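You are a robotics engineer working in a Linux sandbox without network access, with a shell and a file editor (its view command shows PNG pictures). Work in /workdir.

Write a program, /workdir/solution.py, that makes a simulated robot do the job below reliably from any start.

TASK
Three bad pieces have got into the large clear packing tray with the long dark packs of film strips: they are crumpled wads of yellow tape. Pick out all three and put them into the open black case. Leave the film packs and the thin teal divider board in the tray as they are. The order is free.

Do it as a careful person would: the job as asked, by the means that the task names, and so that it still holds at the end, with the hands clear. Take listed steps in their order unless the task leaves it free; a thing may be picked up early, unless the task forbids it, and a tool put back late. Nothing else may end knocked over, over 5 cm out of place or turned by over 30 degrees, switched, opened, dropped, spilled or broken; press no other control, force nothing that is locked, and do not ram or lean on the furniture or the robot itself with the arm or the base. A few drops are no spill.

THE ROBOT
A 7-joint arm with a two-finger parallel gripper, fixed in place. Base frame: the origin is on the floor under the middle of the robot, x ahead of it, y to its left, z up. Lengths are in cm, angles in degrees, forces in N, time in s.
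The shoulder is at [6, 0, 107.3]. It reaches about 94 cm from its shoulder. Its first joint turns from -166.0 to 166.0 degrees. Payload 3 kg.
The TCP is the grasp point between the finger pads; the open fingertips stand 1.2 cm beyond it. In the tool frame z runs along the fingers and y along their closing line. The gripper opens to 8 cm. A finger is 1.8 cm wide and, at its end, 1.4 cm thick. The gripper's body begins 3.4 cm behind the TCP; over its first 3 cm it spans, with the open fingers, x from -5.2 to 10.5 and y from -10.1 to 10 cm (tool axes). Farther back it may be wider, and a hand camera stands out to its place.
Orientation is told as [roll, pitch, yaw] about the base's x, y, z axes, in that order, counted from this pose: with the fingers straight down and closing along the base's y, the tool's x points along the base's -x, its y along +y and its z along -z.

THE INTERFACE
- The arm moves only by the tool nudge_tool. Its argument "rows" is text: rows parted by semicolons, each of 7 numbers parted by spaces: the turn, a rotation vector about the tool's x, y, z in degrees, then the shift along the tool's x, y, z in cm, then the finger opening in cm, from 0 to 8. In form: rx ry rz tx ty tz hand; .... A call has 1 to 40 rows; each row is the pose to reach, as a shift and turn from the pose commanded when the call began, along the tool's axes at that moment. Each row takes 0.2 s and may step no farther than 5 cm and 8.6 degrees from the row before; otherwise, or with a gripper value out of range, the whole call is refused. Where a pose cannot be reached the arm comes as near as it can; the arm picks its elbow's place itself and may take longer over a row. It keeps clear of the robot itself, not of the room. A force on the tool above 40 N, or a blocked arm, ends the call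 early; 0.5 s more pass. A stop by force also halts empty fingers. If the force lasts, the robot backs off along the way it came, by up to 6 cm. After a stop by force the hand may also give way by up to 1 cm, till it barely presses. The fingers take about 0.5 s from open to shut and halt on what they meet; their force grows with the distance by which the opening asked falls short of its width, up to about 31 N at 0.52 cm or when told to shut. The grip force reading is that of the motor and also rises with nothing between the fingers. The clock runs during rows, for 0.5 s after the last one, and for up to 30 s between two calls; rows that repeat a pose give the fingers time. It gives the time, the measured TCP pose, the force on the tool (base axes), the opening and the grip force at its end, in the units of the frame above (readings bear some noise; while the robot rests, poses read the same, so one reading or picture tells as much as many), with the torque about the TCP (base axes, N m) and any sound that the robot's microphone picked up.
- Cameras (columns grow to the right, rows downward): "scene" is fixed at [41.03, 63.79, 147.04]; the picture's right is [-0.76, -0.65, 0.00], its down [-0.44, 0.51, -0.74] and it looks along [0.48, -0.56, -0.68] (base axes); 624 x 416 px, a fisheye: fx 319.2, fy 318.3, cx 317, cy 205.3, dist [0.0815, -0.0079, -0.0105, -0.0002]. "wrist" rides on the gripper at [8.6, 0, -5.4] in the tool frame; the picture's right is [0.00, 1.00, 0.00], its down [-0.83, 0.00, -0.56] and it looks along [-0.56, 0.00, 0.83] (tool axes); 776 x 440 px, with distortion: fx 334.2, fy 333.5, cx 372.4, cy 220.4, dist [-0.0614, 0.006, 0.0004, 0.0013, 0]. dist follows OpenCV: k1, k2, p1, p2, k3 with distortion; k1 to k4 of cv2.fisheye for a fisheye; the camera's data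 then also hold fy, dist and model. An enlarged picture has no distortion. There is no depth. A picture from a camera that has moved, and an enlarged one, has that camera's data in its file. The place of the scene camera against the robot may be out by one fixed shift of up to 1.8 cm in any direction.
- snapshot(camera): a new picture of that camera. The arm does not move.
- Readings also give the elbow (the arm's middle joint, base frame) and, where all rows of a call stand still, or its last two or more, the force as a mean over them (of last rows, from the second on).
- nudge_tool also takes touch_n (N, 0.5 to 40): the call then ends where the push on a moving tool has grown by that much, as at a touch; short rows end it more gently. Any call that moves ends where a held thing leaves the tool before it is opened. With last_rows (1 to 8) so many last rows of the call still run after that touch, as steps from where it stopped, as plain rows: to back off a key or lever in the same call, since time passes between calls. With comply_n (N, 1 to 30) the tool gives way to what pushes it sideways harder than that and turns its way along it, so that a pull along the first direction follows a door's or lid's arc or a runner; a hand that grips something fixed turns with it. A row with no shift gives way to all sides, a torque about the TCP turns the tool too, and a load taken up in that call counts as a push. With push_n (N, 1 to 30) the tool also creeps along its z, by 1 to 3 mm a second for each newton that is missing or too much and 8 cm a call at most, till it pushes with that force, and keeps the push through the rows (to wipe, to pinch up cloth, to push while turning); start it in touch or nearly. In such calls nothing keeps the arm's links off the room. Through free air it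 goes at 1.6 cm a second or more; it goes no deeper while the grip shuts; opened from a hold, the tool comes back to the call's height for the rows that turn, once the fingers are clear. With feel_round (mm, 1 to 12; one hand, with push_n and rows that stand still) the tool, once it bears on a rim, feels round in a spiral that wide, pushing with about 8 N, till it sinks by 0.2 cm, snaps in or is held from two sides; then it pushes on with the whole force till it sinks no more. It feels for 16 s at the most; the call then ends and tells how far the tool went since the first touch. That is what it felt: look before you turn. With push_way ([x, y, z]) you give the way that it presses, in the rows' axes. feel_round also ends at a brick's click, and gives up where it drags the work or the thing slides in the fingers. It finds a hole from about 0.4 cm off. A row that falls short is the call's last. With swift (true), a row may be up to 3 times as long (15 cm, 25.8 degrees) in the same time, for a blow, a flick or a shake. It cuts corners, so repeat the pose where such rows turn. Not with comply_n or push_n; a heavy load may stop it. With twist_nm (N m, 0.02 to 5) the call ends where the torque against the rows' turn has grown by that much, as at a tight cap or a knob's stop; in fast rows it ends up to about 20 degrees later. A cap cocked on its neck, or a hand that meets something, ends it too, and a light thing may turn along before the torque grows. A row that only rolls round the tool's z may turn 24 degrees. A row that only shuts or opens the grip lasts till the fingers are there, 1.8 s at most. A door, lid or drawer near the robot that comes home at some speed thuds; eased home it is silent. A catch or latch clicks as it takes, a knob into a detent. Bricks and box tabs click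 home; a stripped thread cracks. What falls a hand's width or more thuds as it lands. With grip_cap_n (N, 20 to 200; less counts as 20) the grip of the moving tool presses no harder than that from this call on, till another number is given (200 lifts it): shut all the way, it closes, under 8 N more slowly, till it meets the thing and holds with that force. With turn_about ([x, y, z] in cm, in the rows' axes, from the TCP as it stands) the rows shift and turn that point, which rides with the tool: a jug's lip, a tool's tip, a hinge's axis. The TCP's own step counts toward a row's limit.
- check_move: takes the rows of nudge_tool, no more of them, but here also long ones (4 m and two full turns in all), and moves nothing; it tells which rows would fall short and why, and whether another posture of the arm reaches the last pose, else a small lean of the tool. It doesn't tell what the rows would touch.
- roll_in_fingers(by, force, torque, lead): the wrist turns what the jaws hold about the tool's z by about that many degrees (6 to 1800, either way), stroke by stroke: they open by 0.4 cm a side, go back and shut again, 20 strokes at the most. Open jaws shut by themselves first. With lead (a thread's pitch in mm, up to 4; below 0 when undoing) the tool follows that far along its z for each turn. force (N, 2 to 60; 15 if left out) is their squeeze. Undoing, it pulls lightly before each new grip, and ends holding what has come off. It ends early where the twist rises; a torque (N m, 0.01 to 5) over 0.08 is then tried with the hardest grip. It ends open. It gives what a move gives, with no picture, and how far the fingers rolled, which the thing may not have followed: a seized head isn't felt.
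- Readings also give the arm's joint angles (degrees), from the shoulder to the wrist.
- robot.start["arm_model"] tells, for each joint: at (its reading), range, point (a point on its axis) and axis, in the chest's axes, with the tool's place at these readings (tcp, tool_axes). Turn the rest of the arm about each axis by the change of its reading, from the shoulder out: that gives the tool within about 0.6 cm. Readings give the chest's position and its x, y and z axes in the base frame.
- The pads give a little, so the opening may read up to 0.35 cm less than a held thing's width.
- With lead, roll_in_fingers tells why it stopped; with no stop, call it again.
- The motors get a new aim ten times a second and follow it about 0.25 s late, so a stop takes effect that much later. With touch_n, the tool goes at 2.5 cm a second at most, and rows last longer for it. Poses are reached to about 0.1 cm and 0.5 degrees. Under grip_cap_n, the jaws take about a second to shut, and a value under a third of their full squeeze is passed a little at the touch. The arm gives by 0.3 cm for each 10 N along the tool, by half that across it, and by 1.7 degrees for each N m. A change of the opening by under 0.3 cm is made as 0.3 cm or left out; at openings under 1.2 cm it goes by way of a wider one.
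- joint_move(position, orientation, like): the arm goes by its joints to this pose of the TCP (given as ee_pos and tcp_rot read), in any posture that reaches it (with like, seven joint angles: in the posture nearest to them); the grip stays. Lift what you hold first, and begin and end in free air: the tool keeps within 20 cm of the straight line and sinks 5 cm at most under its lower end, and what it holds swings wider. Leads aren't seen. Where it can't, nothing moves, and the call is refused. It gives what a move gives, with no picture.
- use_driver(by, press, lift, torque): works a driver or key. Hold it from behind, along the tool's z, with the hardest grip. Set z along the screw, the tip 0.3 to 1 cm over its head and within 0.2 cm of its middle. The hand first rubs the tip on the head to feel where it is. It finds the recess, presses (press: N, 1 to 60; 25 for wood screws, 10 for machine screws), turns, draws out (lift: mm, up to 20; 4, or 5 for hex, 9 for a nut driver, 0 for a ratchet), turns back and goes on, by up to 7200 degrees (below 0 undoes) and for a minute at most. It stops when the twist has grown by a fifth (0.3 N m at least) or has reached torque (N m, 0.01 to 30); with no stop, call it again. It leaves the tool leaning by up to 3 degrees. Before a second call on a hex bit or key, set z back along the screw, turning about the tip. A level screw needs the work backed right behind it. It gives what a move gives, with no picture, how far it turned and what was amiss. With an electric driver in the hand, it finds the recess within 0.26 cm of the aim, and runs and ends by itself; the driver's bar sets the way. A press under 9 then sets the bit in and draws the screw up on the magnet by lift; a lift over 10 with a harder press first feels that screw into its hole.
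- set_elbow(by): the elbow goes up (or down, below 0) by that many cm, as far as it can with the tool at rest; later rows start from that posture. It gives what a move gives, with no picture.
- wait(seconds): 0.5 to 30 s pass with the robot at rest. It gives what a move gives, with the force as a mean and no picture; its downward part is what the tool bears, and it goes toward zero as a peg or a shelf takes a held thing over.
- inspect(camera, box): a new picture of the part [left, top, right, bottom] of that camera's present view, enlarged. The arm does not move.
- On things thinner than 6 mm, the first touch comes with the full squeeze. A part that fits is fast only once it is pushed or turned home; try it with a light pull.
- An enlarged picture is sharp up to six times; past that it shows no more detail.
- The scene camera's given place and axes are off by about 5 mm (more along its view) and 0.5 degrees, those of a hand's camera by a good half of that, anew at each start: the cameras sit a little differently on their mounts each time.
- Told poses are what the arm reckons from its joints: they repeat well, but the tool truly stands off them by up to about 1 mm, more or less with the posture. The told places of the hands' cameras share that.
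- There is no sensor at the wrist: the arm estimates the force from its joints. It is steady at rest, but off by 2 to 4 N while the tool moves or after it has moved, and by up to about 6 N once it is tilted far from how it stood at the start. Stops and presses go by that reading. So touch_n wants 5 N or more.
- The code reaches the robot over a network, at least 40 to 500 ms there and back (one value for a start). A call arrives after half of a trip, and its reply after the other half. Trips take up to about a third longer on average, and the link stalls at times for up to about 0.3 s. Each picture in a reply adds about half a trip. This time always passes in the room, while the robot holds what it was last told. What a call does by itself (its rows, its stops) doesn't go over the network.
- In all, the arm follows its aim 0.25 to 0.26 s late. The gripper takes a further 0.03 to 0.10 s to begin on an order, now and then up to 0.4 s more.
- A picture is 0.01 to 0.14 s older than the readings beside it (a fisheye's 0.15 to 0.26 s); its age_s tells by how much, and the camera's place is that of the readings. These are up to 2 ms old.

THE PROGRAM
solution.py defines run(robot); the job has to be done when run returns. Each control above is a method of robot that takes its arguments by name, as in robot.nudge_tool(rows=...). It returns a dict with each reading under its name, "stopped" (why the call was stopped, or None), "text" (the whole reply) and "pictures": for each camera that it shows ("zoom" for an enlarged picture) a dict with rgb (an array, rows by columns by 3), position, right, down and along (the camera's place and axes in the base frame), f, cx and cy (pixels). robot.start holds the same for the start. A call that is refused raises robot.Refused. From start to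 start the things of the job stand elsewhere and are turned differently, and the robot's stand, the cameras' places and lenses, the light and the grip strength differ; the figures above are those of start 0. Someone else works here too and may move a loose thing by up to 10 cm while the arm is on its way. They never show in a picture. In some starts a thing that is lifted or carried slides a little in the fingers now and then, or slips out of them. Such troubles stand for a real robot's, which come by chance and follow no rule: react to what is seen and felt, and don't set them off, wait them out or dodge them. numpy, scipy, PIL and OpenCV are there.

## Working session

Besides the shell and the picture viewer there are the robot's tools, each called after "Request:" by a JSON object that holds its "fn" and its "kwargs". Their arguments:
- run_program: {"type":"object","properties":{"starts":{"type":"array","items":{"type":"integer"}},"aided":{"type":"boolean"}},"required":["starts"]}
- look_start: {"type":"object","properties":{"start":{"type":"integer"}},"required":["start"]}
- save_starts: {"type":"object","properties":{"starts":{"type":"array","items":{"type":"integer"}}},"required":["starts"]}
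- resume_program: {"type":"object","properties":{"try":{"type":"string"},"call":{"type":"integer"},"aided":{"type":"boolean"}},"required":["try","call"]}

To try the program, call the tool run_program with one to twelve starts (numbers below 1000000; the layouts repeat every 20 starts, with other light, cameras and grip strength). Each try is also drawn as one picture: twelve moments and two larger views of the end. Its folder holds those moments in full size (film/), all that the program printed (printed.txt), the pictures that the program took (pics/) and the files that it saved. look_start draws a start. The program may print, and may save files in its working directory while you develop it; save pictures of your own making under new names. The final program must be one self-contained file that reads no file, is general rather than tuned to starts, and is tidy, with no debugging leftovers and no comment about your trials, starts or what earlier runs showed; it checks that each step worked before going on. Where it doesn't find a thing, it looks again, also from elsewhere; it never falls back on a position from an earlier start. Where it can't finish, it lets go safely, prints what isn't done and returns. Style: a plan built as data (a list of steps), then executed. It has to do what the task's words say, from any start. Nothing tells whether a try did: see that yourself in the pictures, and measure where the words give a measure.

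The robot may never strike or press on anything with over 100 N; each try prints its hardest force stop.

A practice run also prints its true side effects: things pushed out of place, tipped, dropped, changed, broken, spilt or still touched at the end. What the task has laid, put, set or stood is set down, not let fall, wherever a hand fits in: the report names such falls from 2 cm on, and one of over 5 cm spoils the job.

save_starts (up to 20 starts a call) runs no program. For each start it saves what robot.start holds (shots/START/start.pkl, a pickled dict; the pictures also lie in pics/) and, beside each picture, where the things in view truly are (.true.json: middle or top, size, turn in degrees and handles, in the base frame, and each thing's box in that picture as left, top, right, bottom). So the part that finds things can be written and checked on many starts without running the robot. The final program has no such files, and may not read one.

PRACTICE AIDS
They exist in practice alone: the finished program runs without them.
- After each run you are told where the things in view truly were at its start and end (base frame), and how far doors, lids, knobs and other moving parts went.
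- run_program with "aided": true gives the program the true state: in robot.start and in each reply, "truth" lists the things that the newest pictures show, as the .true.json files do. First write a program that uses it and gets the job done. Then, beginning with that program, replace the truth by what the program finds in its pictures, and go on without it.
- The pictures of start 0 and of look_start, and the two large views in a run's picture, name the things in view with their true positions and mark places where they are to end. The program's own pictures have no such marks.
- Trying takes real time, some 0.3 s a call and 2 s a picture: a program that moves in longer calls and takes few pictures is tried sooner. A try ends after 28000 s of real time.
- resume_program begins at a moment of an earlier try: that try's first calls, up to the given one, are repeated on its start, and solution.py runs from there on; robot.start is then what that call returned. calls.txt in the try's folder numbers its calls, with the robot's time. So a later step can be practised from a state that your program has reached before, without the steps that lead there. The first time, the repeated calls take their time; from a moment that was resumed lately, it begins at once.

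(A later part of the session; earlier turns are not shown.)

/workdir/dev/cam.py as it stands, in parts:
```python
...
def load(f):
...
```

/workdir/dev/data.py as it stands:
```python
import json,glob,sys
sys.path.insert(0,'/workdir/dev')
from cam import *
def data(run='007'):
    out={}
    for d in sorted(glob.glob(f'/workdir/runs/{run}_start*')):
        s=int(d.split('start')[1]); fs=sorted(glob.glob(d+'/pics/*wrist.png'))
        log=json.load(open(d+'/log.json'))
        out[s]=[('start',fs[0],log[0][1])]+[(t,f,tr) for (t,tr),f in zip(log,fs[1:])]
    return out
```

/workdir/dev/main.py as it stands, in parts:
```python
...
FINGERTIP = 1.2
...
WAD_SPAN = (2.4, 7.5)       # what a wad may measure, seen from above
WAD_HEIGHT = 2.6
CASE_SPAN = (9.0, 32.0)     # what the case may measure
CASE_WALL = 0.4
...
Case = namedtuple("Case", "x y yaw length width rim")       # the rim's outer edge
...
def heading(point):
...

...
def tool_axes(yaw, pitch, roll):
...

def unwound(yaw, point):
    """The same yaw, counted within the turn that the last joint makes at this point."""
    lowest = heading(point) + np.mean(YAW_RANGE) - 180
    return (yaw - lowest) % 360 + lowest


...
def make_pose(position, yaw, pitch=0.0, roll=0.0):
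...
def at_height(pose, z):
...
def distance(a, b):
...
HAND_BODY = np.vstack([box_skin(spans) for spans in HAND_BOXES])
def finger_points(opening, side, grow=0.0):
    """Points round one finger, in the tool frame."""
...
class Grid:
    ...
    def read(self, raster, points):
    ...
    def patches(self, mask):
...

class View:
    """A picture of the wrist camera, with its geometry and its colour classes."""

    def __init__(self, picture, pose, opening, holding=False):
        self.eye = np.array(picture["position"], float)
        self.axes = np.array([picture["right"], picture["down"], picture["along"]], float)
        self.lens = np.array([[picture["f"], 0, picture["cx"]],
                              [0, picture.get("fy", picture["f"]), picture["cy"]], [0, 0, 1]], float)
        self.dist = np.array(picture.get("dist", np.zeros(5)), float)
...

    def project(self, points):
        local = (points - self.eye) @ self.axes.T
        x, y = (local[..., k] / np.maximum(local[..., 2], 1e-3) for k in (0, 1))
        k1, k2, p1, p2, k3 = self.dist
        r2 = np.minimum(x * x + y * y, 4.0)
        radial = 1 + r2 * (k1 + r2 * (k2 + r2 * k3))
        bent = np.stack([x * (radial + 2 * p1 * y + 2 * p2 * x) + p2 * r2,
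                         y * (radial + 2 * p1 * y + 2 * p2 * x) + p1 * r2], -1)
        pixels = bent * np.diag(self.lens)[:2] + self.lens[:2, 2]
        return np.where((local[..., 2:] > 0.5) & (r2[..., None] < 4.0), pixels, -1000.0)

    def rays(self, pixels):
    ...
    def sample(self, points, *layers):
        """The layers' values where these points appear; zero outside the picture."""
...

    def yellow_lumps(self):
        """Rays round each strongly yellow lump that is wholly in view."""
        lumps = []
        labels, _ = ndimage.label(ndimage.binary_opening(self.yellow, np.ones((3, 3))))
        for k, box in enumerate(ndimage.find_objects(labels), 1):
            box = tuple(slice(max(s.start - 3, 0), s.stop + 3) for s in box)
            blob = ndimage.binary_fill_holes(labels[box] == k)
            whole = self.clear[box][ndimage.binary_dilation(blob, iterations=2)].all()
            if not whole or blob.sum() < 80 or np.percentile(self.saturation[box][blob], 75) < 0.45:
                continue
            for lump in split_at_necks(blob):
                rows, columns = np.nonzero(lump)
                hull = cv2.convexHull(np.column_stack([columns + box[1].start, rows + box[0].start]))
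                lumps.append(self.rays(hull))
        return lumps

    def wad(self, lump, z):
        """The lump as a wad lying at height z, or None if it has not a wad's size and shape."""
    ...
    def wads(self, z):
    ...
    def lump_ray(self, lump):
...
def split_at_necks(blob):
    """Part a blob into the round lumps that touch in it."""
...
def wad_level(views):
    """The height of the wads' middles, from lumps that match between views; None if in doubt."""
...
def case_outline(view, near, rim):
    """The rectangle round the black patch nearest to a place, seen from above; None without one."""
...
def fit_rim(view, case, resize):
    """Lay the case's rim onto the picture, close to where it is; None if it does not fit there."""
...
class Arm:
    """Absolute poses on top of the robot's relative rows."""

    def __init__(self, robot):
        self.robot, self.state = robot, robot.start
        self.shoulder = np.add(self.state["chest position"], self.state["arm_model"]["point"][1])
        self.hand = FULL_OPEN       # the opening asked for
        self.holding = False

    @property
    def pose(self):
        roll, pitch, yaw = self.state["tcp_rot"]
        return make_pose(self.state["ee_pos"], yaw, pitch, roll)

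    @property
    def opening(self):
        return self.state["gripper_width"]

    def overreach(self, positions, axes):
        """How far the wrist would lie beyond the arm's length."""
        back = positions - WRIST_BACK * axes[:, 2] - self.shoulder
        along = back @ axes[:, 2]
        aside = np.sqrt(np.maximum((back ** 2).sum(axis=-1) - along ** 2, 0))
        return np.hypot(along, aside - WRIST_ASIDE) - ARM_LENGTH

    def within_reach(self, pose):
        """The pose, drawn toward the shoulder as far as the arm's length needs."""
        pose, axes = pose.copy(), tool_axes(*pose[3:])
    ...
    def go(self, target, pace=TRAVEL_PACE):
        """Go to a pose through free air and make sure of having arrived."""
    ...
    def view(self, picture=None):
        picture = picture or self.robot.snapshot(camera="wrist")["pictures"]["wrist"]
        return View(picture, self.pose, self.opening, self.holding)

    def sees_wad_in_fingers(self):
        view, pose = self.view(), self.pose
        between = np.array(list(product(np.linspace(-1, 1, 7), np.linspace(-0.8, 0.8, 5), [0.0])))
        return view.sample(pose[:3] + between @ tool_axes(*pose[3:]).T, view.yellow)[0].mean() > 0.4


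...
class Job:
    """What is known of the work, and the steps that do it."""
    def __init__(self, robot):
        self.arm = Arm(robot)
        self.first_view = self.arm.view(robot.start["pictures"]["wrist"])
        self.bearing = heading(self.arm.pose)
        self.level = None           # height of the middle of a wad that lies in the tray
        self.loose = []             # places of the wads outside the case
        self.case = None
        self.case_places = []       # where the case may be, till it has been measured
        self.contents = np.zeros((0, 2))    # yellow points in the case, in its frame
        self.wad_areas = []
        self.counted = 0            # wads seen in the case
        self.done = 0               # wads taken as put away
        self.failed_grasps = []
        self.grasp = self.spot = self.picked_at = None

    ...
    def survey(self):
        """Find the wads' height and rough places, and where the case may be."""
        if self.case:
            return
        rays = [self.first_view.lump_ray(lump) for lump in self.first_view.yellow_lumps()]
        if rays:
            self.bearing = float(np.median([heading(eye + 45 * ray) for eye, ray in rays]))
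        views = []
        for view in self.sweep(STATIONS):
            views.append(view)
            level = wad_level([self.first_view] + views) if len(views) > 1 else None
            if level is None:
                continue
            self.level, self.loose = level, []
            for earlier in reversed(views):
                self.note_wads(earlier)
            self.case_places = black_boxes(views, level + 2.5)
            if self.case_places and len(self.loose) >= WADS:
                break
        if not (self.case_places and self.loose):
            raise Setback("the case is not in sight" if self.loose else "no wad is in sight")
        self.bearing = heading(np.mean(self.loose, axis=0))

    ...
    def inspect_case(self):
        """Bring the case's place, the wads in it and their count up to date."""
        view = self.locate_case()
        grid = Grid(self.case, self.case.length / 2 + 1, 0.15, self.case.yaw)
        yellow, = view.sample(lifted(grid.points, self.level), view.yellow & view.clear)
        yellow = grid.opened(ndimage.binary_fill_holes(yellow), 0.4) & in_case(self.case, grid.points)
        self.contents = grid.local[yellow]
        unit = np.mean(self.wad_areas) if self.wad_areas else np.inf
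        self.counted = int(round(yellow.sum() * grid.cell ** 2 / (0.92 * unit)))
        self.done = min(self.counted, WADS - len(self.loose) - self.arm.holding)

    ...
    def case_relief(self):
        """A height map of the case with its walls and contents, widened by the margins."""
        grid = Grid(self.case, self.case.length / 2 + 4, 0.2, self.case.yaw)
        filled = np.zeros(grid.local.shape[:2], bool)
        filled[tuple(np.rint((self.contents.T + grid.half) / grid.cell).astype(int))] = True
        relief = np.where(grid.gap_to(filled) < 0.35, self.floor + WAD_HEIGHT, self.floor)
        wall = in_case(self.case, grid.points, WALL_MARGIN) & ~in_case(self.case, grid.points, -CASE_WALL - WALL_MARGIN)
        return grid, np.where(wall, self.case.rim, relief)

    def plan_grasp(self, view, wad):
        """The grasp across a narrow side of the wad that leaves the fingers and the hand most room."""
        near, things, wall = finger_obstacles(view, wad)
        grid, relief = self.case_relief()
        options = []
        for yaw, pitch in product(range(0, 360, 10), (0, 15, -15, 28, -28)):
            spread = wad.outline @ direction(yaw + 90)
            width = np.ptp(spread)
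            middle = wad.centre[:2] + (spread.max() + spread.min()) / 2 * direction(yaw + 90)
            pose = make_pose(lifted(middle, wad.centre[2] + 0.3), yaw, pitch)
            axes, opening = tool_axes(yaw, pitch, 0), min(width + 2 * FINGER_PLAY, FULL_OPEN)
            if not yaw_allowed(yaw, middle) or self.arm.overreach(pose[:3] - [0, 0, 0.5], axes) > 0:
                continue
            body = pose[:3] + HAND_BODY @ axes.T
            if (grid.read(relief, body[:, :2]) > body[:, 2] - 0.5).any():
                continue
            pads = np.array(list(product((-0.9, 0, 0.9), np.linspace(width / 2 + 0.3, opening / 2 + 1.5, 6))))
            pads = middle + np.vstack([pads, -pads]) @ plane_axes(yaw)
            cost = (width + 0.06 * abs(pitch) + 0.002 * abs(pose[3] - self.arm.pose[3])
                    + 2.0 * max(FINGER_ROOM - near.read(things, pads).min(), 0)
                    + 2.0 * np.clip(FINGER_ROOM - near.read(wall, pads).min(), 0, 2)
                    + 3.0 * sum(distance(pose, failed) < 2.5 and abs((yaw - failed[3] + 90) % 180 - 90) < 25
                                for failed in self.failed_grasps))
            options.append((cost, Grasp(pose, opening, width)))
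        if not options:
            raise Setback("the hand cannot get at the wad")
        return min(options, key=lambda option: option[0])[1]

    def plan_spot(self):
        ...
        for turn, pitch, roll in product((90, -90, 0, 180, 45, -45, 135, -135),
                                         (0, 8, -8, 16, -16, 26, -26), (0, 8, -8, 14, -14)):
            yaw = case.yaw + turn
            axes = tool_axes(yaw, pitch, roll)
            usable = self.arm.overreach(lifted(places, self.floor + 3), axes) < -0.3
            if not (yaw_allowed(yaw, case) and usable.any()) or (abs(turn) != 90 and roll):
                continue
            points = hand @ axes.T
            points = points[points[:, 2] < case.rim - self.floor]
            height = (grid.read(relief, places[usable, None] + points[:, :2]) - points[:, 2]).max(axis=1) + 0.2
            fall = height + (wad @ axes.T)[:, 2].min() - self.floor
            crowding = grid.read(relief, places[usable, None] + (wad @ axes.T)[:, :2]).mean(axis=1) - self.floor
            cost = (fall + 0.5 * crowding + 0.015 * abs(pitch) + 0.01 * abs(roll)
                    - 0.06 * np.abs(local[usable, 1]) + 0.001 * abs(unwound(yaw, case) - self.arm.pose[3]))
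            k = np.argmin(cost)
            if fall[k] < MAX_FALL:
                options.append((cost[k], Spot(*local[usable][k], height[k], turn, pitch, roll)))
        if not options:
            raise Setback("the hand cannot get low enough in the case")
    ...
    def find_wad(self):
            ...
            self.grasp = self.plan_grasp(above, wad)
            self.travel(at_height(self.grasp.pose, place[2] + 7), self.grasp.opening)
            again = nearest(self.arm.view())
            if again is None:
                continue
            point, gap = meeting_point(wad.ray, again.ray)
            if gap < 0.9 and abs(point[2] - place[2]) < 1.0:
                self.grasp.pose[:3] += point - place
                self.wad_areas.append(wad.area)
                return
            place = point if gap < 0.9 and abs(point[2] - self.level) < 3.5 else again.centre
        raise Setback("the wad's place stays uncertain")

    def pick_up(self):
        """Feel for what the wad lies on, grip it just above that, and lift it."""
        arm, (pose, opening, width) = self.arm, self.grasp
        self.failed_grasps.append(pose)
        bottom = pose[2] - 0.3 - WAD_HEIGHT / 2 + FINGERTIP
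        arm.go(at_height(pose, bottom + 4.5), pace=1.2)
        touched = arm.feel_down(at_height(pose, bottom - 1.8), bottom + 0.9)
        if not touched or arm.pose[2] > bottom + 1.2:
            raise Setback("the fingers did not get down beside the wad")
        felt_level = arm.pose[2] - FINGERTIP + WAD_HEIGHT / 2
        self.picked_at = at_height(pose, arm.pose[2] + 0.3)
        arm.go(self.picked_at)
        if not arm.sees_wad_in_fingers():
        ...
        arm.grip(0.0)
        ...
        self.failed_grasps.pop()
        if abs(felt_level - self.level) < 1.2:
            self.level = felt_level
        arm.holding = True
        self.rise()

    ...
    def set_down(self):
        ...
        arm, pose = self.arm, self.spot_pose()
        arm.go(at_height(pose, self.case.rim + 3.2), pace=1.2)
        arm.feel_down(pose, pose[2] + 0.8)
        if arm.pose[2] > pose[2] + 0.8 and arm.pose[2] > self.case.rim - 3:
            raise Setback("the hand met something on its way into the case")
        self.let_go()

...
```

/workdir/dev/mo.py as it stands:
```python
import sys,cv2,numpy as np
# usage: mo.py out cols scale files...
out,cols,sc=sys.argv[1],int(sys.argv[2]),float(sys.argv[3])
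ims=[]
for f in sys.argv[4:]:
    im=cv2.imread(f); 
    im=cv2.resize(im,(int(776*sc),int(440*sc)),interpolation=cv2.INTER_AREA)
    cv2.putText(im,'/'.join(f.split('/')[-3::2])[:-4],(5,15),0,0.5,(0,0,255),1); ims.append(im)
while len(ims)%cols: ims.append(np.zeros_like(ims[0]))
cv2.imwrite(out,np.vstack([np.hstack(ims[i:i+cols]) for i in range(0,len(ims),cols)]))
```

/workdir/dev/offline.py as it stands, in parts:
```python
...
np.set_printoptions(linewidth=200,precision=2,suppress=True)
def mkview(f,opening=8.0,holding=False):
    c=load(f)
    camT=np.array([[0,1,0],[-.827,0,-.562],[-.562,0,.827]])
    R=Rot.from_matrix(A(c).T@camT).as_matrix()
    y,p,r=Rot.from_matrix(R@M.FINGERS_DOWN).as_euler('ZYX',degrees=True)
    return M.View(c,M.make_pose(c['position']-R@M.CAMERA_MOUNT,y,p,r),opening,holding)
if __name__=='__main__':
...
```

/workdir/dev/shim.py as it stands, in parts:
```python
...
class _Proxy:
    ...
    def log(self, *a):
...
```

```bash
cd /workdir/dev && python - <<'E'
s=open('main.py').read()
def rep(a,b):
    global s
    assert s.count(a)==1,(s.count(a),a)
    s=s.replace(a,b)
# --- camera geometry apart from colour
old=s[s.index('class View:'):s.index('    def project(self, points):')]
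rep(old,'''class Camera:
    """Where a picture of the wrist camera was taken from, and through which lens."""

    def __init__(self, picture):
        self.eye = np.array(picture["position"], float)
        self.axes = np.array([picture["right"], picture["down"], picture["along"]], float)
        self.lens = np.array([[picture["f"], 0, picture["cx"]],
                              [0, picture.get("fy", picture["f"]), picture["cy"]], [0, 0, 1]], float)
        self.dist = np.array(picture.get("dist", np.zeros(5)), float)

''')
rep('''    def yellow_lumps(self):
''','''
def colour_cast(picture, pose, opening):
    """The colour that the grey fingers have in a picture, at unit brightness."""
    fingers = np.array([(0.9, side * (opening / 2 + y), z) for side in (-1, 1)
                        for y in np.linspace(0.5, 1.3, 7) for z in np.linspace(-1.6, 0.4, 13)])
    channels = cv2.split(cv2.blur(picture["rgb"].astype(np.float32) + 1, (5, 5)))
    greys = np.array(Camera(picture).sample(to_base(pose, fingers), *channels))
    return np.median(greys / np.maximum(greys.mean(axis=0), 1), axis=1)


class View(Camera):
    """A picture with its colour classes, and the part of it that the hand leaves clear."""

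    def __init__(self, picture, cast, pose, opening, holding):
        super().__init__(picture)
        rgb = (picture["rgb"] / cast).astype(np.float32)
        sharp, soft = cv2.GaussianBlur(rgb, (0, 0), 0.9), cv2.GaussianBlur(rgb, (0, 0), 2.2)
        hue, self.saturation, value = cv2.split(cv2.cvtColor(sharp / 255, cv2.COLOR_RGB2HSV))
        self.yellow = (hue > 41.5) & (hue < 70) & (self.saturation > 0.33) & (value > 0.16)
        self.grey = sharp.mean(axis=2)
        # The table, the floor and the cardboard are all greener than the case.
        logs = np.log(soft + 4)
        self.green = logs[..., 1] - (logs[..., 0] + logs[..., 2]) / 2
        self.black = (self.green < 0.007) & (soft.mean(axis=2) < 68)

        parts = [finger_points(opening, side, grow=0.6) for side in (-1, 1)]
        if holding:
            parts.append(np.array(list(product((-3.3, 3.3), (-opening / 2, opening / 2), (-1.5, 1.7)))))
        hidden = np.zeros(self.grey.shape, np.uint8)
        for part in parts:
            pixels = np.rint(self.project(to_base(pose, part))).astype(np.int32)
            cv2.fillConvexPoly(hidden, cv2.convexHull(pixels), 1)
        self.clear = np.pad(hidden[2:-2, 2:-2] == 0, 2)

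    def yellow_lumps(self):
''')
rep('''def unwound(yaw, point):''','''def to_base(pose, points):
    """Points of the tool frame, in the base frame."""
    return pose[:3] + points @ tool_axes(*pose[3:]).T


def unwound(yaw, point):''')
rep('''        self.holding = False

    @property
    def pose(self):''','''        self.holding = False
        self.cast = colour_cast(self.state["pictures"]["wrist"], self.pose, self.opening)

    @property
    def pose(self):''')
rep("return View(picture, self.pose, self.opening, self.holding)","return View(picture, self.cast, self.pose, self.opening, self.holding)")
rep('''        view, pose = self.view(), self.pose
''','''        view = self.view()
''')
rep("view.sample(pose[:3] + between @ tool_axes(*pose[3:]).T, view.yellow)[0].mean() > 0.4","view.sample(to_base(self.pose, between), view.yellow)[0].mean() > 0.4")
rep("body = pose[:3] + HAND_BODY @ axes.T","body = to_base(pose, HAND_BODY)")
# --- counting
rep('''        self.wad_areas = []
''','')
rep('''                self.wad_areas.append(wad.area)
''','')
rep('''        unit = np.mean(self.wad_areas) if self.wad_areas else np.inf
        self.counted = int(round(yellow.sum() * grid.cell ** 2 / (0.92 * unit)))
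''','''        areas = [lump.sum() * grid.cell ** 2 for patch in grid.patches(yellow) for lump in split_at_necks(patch)]
        self.counted = sum(int(np.ceil(area / WAD_AREA[1])) for area in areas if area > WAD_AREA[0])
''')
rep("WAD_HEIGHT = 2.6\n","WAD_AREA = (4.0, 21.0)\nWAD_HEIGHT = 2.6\n")
# --- height error
rep('''        self.level = None           # height of the middle of a wad that lies in the tray
''','''        self.level = None           # height of the middle of a wad that lies in the tray, as seen
        self.height_errors = []     # how much higher than seen the tray's floor was felt
''')
rep('''    @property
    def floor(self):
        return self.level - WAD_HEIGHT / 2

    @property
    def travel_height(self):
        return self.case.rim + 5 if self.case''','''    @property
    def floor(self):
        return self.level - WAD_HEIGHT / 2 + min(self.height_errors, default=0.0)

    @property
    def rim(self):
        return self.case.rim + min(self.height_errors, default=0.0)

    @property
    def travel_height(self):
        return self.rim + 5 if self.case''')
rep("np.where(wall, self.case.rim, relief)","np.where(wall, self.rim, relief)")
rep("points[:, 2] < case.rim - self.floor]","points[:, 2] < self.rim - self.floor]")
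rep(".max(axis=1) + 0.2\n",".max(axis=1)\n")
rep("arm.go(at_height(pose, self.case.rim + 3.2), pace=1.2)","arm.go(at_height(pose, self.rim + 3.2), pace=1.2)")
rep("arm.pose[2] > self.case.rim - 3:","arm.pose[2] > self.rim - 3:")
rep("        felt_level = arm.pose[2] - FINGERTIP + WAD_HEIGHT / 2\n","        height_error = (arm.pose[2] - FINGERTIP) - (self.level - WAD_HEIGHT / 2)\n")
rep('''        if abs(felt_level - self.level) < 1.2:
            self.level = felt_level
''','''        if -1.0 < height_error < 1.7:
            self.height_errors.append(height_error)
''')
open('main.py','w').write(s)
o=open('offline.py').read()
o=o.replace("def mkview(f,opening=8.0,holding=False):\n    c=load(f)\n","""import functools,os
@functools.lru_cache(None)
def cast(d):
    c=load(d+'/000_wrist.png'); return M.colour_cast(c,posed(c),8.0)
def mkview(f,opening=8.0,holding=False):
    c=load(f); return M.View(c,cast(os.path.dirname(f)),posed(c),opening,holding)
def posed(c):
""").replace("return M.View(c,M.make_pose(c['position']-R@M.CAMERA_MOUNT,y,p,r),opening,holding)","return M.make_pose(c['position']-R@M.CAMERA_MOUNT,y,p,r)")
open('offline.py','w').write(o)
E
cat > t6.py <<'E'
from offline import *
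import re
from itertools import product
# replay perception on all pictures of whole tries
for d in sorted(sum([glob.glob(f'/workdir/runs/{r}_start*') for r in sys.argv[1:]],[])):
    fs=sorted(glob.glob(d+'/pics/*wrist.png'))[1:]
    ws=[];w=8;case=None
    for l in open(d+'/log.txt'):
        m=re.search(r' w ([\d.]+) F',l)
        if m: w=float(m[1])
        if l.rstrip().endswith('snapshot'): ws.append(w)
        m=re.search(r'case (\[.*?\])',l)
        if m: case=M.Case(*eval(m[1]))
    n=[];fits=[];bet=[];oe=[];ar=[]
    for f,w in zip(fs,ws):
        v=mkview(f,w,w<4.5); n.append(len(v.wads(76.2)))
        if v.eye[2]<84:
            b=np.array(list(product(np.linspace(-1,1,7),np.linspace(-.8,.8,5),[0.]))); bet.append(int(9.9*v.sample(M.to_base(posed(load(f)),b),v.yellow)[0].mean()))
        if M.distance(v.eye,case)<7 and v.eye[2]>100:
            o=M.case_outline(v,case[:2],case.rim); g=o and M.fit_rim(v,o,True); oe.append(max(abs(o.length-19),abs(o.width-14)))
            job=M.Job.__new__(M.Job); job.case=g; job.level=case.rim-5.9; job.loose=[]; job.locate_case=lambda:v; job.arm=type('A',(),{'holding':False})
            if g: job.inspect_case()
            fits.append(str(job.counted) if g else 'N')
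    print(d[-3:],''.join(map(str,n)),'count',''.join(fits),'between',''.join(map(str,bet)),'outl %.1f'%max(oe))
E
python t6.py 010 011
```

```text
101 32000021333001110121100332 count 0000123 between 998 outl 0.3
102 320000210011111101231100332 count 00001123 between 989 outl 0.6
103 32000022001110121100332 count 0000123 between 999 outl 0.3
104 33000021001110121100312 count 0000123 between 989 outl 0.6
105 33000000021001110121100322 count 0000000123 between 999 outl 0.5
106 33000021001110121100332 count 0000123 between 999 outl 0.5
107 33000021001110121101132 count 0000123 between 999 outl 0.6
108 330000210011111101221101312 count 00001123 between 999 outl 0.5
109 33000021001110121011100112 count 0000123 between 998 outl 0.6
110 33000022001110121100312 count 0000123 between 998 outl 0.6
111 33000020310001110012311000332 count 0000123 between 999999 outl 0.6
112 2003000022000111000211001321 count 0000123 between 999999 outl 0.3
113 3300002100011100121102311000322 count 00001223 between 9998099 outl 0.6
114 330000210000011100021111000332 count 00000123 between 899988 outl 0.6
115 33000021000111001211000322 count 0000123 between 999999 outl 0.3
116 330000210001110012110221102211000332 count 000012223 between 99999699 outl 0.5
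117 33000022000111001211000312 count 0000123 between 999898 outl 0.6
118 3300002100011100121102232110223211022321100022322 count 000012222222N3 between 999997977 outl 0.6
119 32000021002201011101321001211000322 count 000001123 between 09999988 outl 0.6
120 3300002100011100121100121322 count 00001223 between 999999 outl 0.4
121 330000210001111100121102311023321100222332 count 00001222223 between 99997689 outl 0.2
122 31000021000111001211002311110223211123321100233211000332 count 00001222222223 between 999977869899 outl 0.6
```

```bash
cd /workdir/runs && python ../dev/mo.py ../dev/a.png 3 0.56 $(ls 011_start112/pics/*wrist.png | sed -n 1,5p) $(ls 011_start122/pics/*wrist.png | sed -n 3p) $(ls 011_start119/pics/*wrist.png | sed -n 3p) $(ls 011_start118/pics/*wrist.png | sed -n '47p') $(ls 011_start120/pics/*wrist.png | sed -n '21p'); for s in 111 114 120; do echo "### $s"; awk '/^==/{printf "%s%s: ", (n?n" | ":""), substr($0,4,11); n=0} /^[0-9]/{n++} END{print n}' 011_start$s/log.txt; done; head -12 011_start112/log.txt | cut -c1-100
```

```text
### 111
survey the : 4 | look into t: 8 | find wad 1: 11 | pick up wad: 7 | carry wad 1: 2 | set wad 1 d: 4 | see wad 1 i: 2 | find wad 2: 5 | pick up wad: 7 | carry wad 2: 2 | set wad 2 d: 4 | see wad 2 i: 2 | find wad 3: 7 | pick up wad: 7 | carry wad 3: 2 | set wad 3 d: 4 | see wad 3 i: 2 | see that no: 4
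### 114
survey the : 4 | look into t: 8 | find wad 1: 5 | pick up wad: 7 | carry wad 1: 6 | set wad 1 d: 4 | see wad 1 i: 2 | find wad 2: 5 | pick up wad: 7 | carry wad 2: 2 | set wad 2 d: 4 | see wad 2 i: 2 | find wad 3: 11 | pick up wad: 7 | carry wad 3: 2 | set wad 3 d: 4 | see wad 3 i: 2 | see that no: 4
### 120
survey the : 4 | look into t: 8 | find wad 1: 5 | pick up wad: 7 | carry wad 1: 2 | set wad 1 d: 4 | see wad 1 i: 2 | find wad 2: 5 | pick up wad: 7 | carry wad 2: 2 | set wad 2 d: 4 | see wad 2 i: 2 | find wad 3: 5 | pick up wad: 7 | carry wad 3: 6 | set wad 3 d: 4 | see wad 3 i: 2 | see that no: 4
== survey the table
1 t2 rows 5  [55.62, -3.41, 113.71] [0.0, 16.0, -3.9] w 8.0 F [0.3, -0.1, -1.9] 
2 snapshot
3 t5 rows 11  [60.06, -29.91, 113.72] [0.0, 16.1, -28.9] w 8.0 F [-0.9, 0.7, -0.9] 
4 snapshot
5 t8 rows 11  [37.06, -42.66, 113.77] [0.1, 15.9, -53.9] w 8.0 F [0.4, 0.1, -2.0] 
6 snapshot
7 t14 rows 26  [54.71, 20.6, 113.61] [-0.2, 16.1, 22.9] w 8.0 F [0.9, -1.9, -0.6] 
8 snapshot
   level 76.16 case None loose [[51.2, 33.8, 76.16], [44.15, 50.98, 76.16], [61.77, 35.93, 76.16]] c
== look into the case
9 t20 rows 21  [80.27, 18.97, 97.03] [0.1, 21.7, 145.4] w 8.0 F [-0.7, -0.9, -0.9] 
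```

View /workdir/dev/a.png

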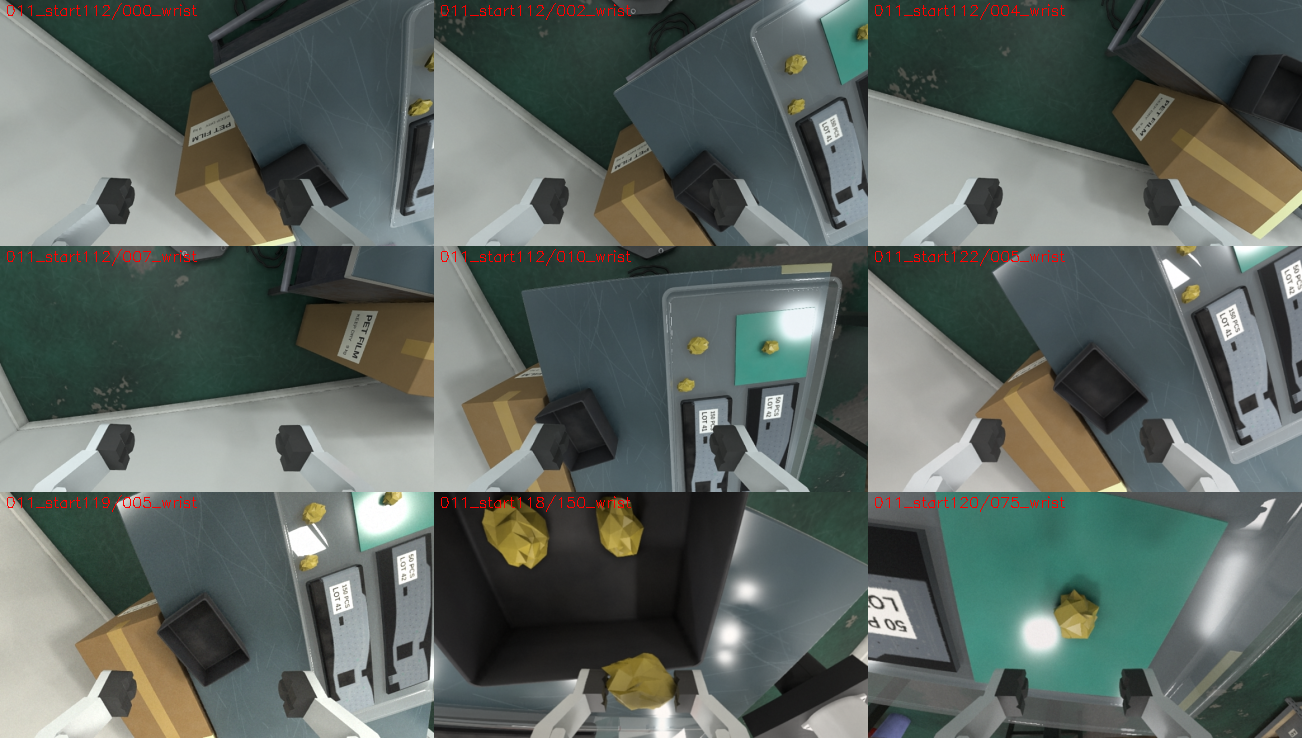

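```bash
cd /workdir/dev && python - <<'E'
s=open('main.py').read()
def rep(a,b):
    global s
    assert s.count(a)==1,(s.count(a),a)
    s=s.replace(a,b)
rep('''        rays = [self.first_view.lump_ray(lump) for lump in self.first_view.yellow_lumps()]
        if rays:
            self.bearing = float(np.median([heading(eye + 45 * ray) for eye, ray in rays]))
''','''        first = self.first_view
        yellow = np.argwhere(ndimage.binary_erosion(first.yellow & (first.saturation > 0.45)))
        if len(yellow) > 40:
            self.bearing = heading(first.eye + 45 * np.median(first.rays(yellow[:, ::-1]), axis=0))
''')
rep("wad_level([self.first_view] + views)","wad_level([first] + views)")
open('main.py','w').write(s)
E
cat > t11.py <<'E'
from offline import *
from scipy import ndimage
out=[]
for d in sorted(glob.glob('/workdir/runs/01*_start*'))+sorted(glob.glob('/workdir/shots/*')):
    first=mkview(d+'/pics/000_wrist.png')
    y=np.argwhere(ndimage.binary_erosion(first.yellow&(first.saturation>.45)))
    out.append(int(M.heading(first.eye+45*np.median(first.rays(y[:,::-1]),axis=0))) if len(y)>40 else None)
print(out)
E
python t11.py; cat main.py shim.py > ../solution.py
```

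```text
[22, 28, 32, 33, 38, 37, 38, 34, 33, 31, 40, 22, 42, 34, 33, 34, 31, 32, 27, 40, 32, 18, 26, 32, 36, 30, 34, 36, 23, 32, 27, 31, 33, 33, 26, 39, 40, 34, 23, 38, 29, 32]
```

Request:
{"fn": "run_program", "kwargs": {"starts": [123,124,125,126,127,128,129,130,131,132,133,134]}}

```text
start 123: the program ran to its end; ended at 138 s after 76 calls; force stops 0; side effects: none; picture: runs/012_start123/film.png
truly, at the start (base frame, cm): wad of used tape middle [43.9, 33.9, 76.2], turned -45.0 degrees; storage case middle [77.1, 14.8, 78.3], turned 45.0 degrees; wad of used tape middle [36.9, 50.8, 76.3], turned -45.0 degrees; wad of used tape middle [54.5, 36.1, 76.1], turned -45.0 degrees; divider board middle [36.5, 52.5, 75.0], turned -59.0 degrees
truly, at the end (base frame, cm): wad of used tape middle [81.9, 16.1, 76.2], turned -50.0 degrees; storage case middle [77.1, 14.8, 78.3], turned 45.0 degrees; wad of used tape middle [76.0, 9.9, 76.1], turned -27.0 degrees; divider board middle [36.6, 52.6, 75.0], turned -60.0 degrees
Done: 3 wads are in the case.

start 124: the program ran to its end; ended at 147 s after 76 calls; force stops 0; side effects: none; picture: runs/012_start124/film.png
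truly, at the start (base frame, cm): wad of used tape middle [50.9, 33.9, 76.2], turned -45.0 degrees; storage case middle [84.1, 14.9, 78.3], turned 45.0 degrees; wad of used tape middle [43.9, 50.8, 76.3], turned -45.0 degrees; wad of used tape middle [61.5, 36.1, 76.1], turned -45.0 degrees
truly, at the end (base frame, cm): wad of used tape middle [79.9, 14.7, 76.2], turned 132.0 degrees; storage case middle [84.2, 14.9, 78.3], turned 45.0 degrees; wad of used tape middle [90.2, 15.5, 76.0], turned -17.0 degrees; wad of used tape middle [85.4, 19.0, 76.1], turned 149.0 degrees; divider board middle [43.6, 52.6, 75.0], turned -59.0 degrees
Done: 3 wads are in the case.

start 125: the program ran to its end; ended at 233 s after 109 calls; force stops 0; side effects: none; picture: runs/012_start125/film.png
truly, at the start (base frame, cm): wad of used tape middle [47.4, 30.4, 76.2], turned -45.0 degrees; storage case middle [80.6, 11.3, 78.3], turned 45.0 degrees; wad of used tape middle [40.4, 47.3, 76.3], turned -45.0 degrees; wad of used tape middle [58.0, 32.5, 76.1], turned -45.0 degrees
truly, at the end (base frame, cm): wad of used tape middle [82.2, 15.3, 76.2], turned 138.0 degrees; storage case middle [80.6, 11.3, 78.3], turned 45.0 degrees; wad of used tape middle [79.8, 6.0, 76.0], turned -44.0 degrees; wad of used tape middle [86.7, 12.7, 76.1], turned 125.0 degrees; divider board middle [40.1, 49.0, 75.0], turned -59.0 degrees
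pick up wad 1: the fingers did not get down beside the wad
pick up wad 1: the fingers did not get down beside the wad
Done: 3 wads are in the case.

start 126: the program ran to its end; ended at 132 s after 76 calls; force stops 0; side effects: none; picture: runs/012_start126/film.png
truly, at the start (base frame, cm): wad of used tape middle [47.4, 23.3, 76.2], turned -45.0 degrees; storage case middle [80.6, 4.3, 78.3], turned 45.0 degrees; wad of used tape middle [40.4, 40.2, 76.3], turned -45.0 degrees; wad of used tape middle [58.0, 25.5, 76.1], turned -45.0 degrees
truly, at the end (base frame, cm): wad of used tape middle [85.8, 5.7, 76.2], turned -52.0 degrees; storage case middle [80.6, 4.3, 78.3], turned 45.0 degrees; wad of used tape middle [81.2, 10.9, 76.0], turned 135.0 degrees; wad of used tape middle [79.2, -0.7, 76.1], turned -29.0 degrees; divider board middle [40.0, 41.9, 75.0], turned -59.0 degrees
Done: 3 wads are in the case.

start 127: the program ran to its end; ended at 144 s after 76 calls; force stops 0; side effects: none; picture: runs/012_start127/film.png
truly, at the start (base frame, cm): wad of used tape middle [43.8, 33.9, 76.2], turned -45.0 degrees; storage case middle [77.1, 14.9, 78.3], turned 45.0 degrees; wad of used tape middle [36.8, 50.8, 76.3], turned -45.0 degrees; wad of used tape middle [54.5, 36.1, 76.1], turned -45.0 degrees
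truly, at the end (base frame, cm): wad of used tape middle [81.8, 17.0, 76.2], turned -36.0 degrees; storage case middle [77.1, 14.9, 78.3], turned 45.0 degrees; wad of used tape middle [75.9, 10.2, 76.1], turned -46.0 degrees; divider board middle [36.5, 52.6, 75.0], turned -59.0 degrees
Done: 3 wads are in the case.

start 128: the program ran to its end; ended at 160 s after 90 calls; force stops 0; side effects: none; picture: runs/012_start128/film.png
truly, at the start (base frame, cm): wad of used tape middle [50.9, 33.9, 76.2], turned -45.0 degrees; storage case middle [84.1, 14.8, 78.3], turned 45.0 degrees; wad of used tape middle [43.9, 50.8, 76.3], turned -45.0 degrees; wad of used tape middle [61.5, 36.1, 76.1], turned -45.0 degrees; divider board middle [43.6, 52.5, 75.0], turned -59.0 degrees
truly, at the end (base frame, cm): wad of used tape middle [87.5, 17.1, 76.2], turned -59.0 degrees; storage case middle [84.1, 14.8, 78.3], turned 45.0 degrees; wad of used tape middle [79.1, 13.1, 76.0], turned 139.0 degrees; wad of used tape middle [84.2, 9.0, 76.1], turned -88.0 degrees; divider board middle [43.6, 52.5, 75.0], turned -59.0 degrees
pick up wad 1: the wad is not between the fingers
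Done: 3 wads are in the case.

start 129: the program ran to its end; ended at 180 s after 80 calls; force stops 0; side effects: none; picture: runs/012_start129/film.png
truly, at the start (base frame, cm): wad of used tape middle [47.4, 30.4, 76.2], turned -45.0 degrees; storage case middle [80.6, 11.3, 78.3], turned 45.0 degrees; wad of used tape middle [40.4, 47.3, 76.3], turned -45.0 degrees; wad of used tape middle [58.0, 32.5, 76.1], turned -45.0 degrees; divider board middle [40.1, 49.0, 75.0], turned -59.0 degrees; packing tray middle [64.3, 53.5, 76.2], turned -61.0 degrees
truly, at the end (base frame, cm): wad of used tape middle [86.4, 13.6, 76.2], turned -64.0 degrees; storage case middle [80.6, 11.3, 78.3], turned 45.0 degrees; wad of used tape middle [82.3, 15.8, 76.0], turned 139.0 degrees; wad of used tape middle [79.2, 6.6, 76.1], turned -35.0 degrees; divider board middle [40.1, 49.0, 75.0], turned -59.0 degrees
Done: 3 wads are in the case.

start 130: the program ran to its end; ended at 182 s after 84 calls; force stops 0; side effects: none; picture: runs/012_start130/film.png
truly, at the start (base frame, cm): wad of used tape middle [47.4, 23.3, 76.2], turned -45.0 degrees; storage case middle [80.6, 4.3, 78.3], turned 45.0 degrees; wad of used tape middle [40.4, 40.2, 76.3], turned -45.0 degrees; wad of used tape middle [58.0, 25.5, 76.1], turned -45.0 degrees
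truly, at the end (base frame, cm): wad of used tape middle [85.2, 5.5, 76.2], turned -41.0 degrees; storage case middle [80.7, 4.3, 78.3], turned 45.0 degrees; wad of used tape middle [80.4, -0.6, 76.1], turned -30.0 degrees; divider board middle [40.1, 41.9, 75.0], turned -59.0 degrees
Done: 3 wads are in the case.

start 131: the program ran to its end; ended at 133 s after 76 calls; force stops 0; side effects: none; picture: runs/012_start131/film.png
truly, at the start (base frame, cm): wad of used tape middle [43.8, 33.9, 76.2], turned -45.0 degrees; storage case middle [77.1, 14.9, 78.3], turned 45.0 degrees; wad of used tape middle [36.8, 50.8, 76.3], turned -45.0 degrees; wad of used tape middle [54.5, 36.1, 76.1], turned -45.0 degrees
truly, at the end (base frame, cm): wad of used tape middle [82.3, 16.7, 76.2], turned -54.0 degrees; storage case middle [77.1, 14.9, 78.3], turned 45.0 degrees; wad of used tape middle [78.8, 20.0, 76.0], turned 145.0 degrees; wad of used tape middle [76.6, 10.8, 76.1], turned -31.0 degrees; divider board middle [36.5, 52.5, 75.0], turned -59.0 degrees
Done: 3 wads are in the case.

start 132: the program ran to its end; ended at 245 s after 140 calls; force stops 0; side effects: tape wad was dropped, not set down; wad of used tape was let fall 11 cm into its place; picture: runs/012_start132/film.png
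truly, at the start (base frame, cm): wad of used tape middle [50.9, 33.9, 76.2], turned -45.0 degrees; storage case middle [84.1, 14.9, 78.3], turned 45.0 degrees; wad of used tape middle [43.9, 50.8, 76.3], turned -45.0 degrees; wad of used tape middle [61.5, 36.1, 76.1], turned -45.0 degrees; divider board middle [43.6, 52.5, 75.0], turned -59.0 degrees
truly, at the end (base frame, cm): storage case middle [84.1, 14.9, 78.3], turned 45.0 degrees; wad of used tape middle [64.7, 35.9, 75.9], turned -30.0 degrees; wad of used tape middle [84.9, 18.7, 76.1], turned 151.0 degrees; packing tray middle [67.8, 57.1, 76.2], turned -61.0 degrees; thick film pack middle [82.5, 54.2, 76.2]; divider board middle [43.6, 52.5, 75.0], turned -59.0 degrees; thin film pack middle [72.0, 70.3, 75.3], its own corners [[55.8, 52.6, 75.3], [95.4, 75.9, 75.3], [88.3, 88.0, 75.3], [48.7, 64.6, 75.3]], 100% lying open
carry wad 3 to the case: the wad slipped out of the fingers
pick up wad 3: the fingers did not get down beside the wad
pick up wad 3: the fingers did not get down beside the wad
pick up wad 3: the fingers did not get down beside the wad
pick up wad 3: the fingers did not get down beside the wad
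pick up wad 3: the fingers did not get down beside the wad
Not done: could not pick up wad 3; 2 of 3 wads were seen in the case.

start 133: the program ran to its end; ended at 132 s after 76 calls; force stops 0; side effects: none; picture: runs/012_start133/film.png
truly, at the start (base frame, cm): wad of used tape middle [47.4, 30.4, 76.2], turned -45.0 degrees; storage case middle [80.6, 11.3, 78.3], turned 45.0 degrees; wad of used tape middle [40.4, 47.3, 76.3], turned -45.0 degrees; wad of used tape middle [58.0, 32.5, 76.1], turned -45.0 degrees
truly, at the end (base frame, cm): wad of used tape middle [85.5, 13.0, 76.2], turned -28.0 degrees; storage case middle [80.6, 11.3, 78.3], turned 45.0 degrees; wad of used tape middle [76.0, 10.2, 76.0], turned 130.0 degrees; wad of used tape middle [79.6, 6.5, 76.1], turned -23.0 degrees; divider board middle [40.1, 49.0, 75.0], turned -60.0 degrees
Done: 3 wads are in the case.

start 134: the program ran to its end; ended at 147 s after 77 calls; force stops 0; side effects: none; picture: runs/012_start134/film.png
truly, at the start (base frame, cm): wad of used tape middle [50.9, 33.9, 76.2], turned -45.0 degrees; storage case middle [84.1, 14.8, 78.3], turned 45.0 degrees; wad of used tape middle [43.9, 50.8, 76.3], turned -45.0 degrees; wad of used tape middle [61.5, 36.1, 76.1], turned -45.0 degrees
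truly, at the end (base frame, cm): wad of used tape middle [81.0, 12.5, 76.2], turned 144.0 degrees; storage case middle [84.1, 14.8, 78.3], turned 45.0 degrees; wad of used tape middle [90.4, 15.4, 76.0], turned -11.0 degrees; wad of used tape middle [84.9, 18.7, 76.1], turned 150.0 degrees; divider board middle [43.6, 52.5, 75.0], turned -59.0 degrees
Done: 3 wads are in the case.
```

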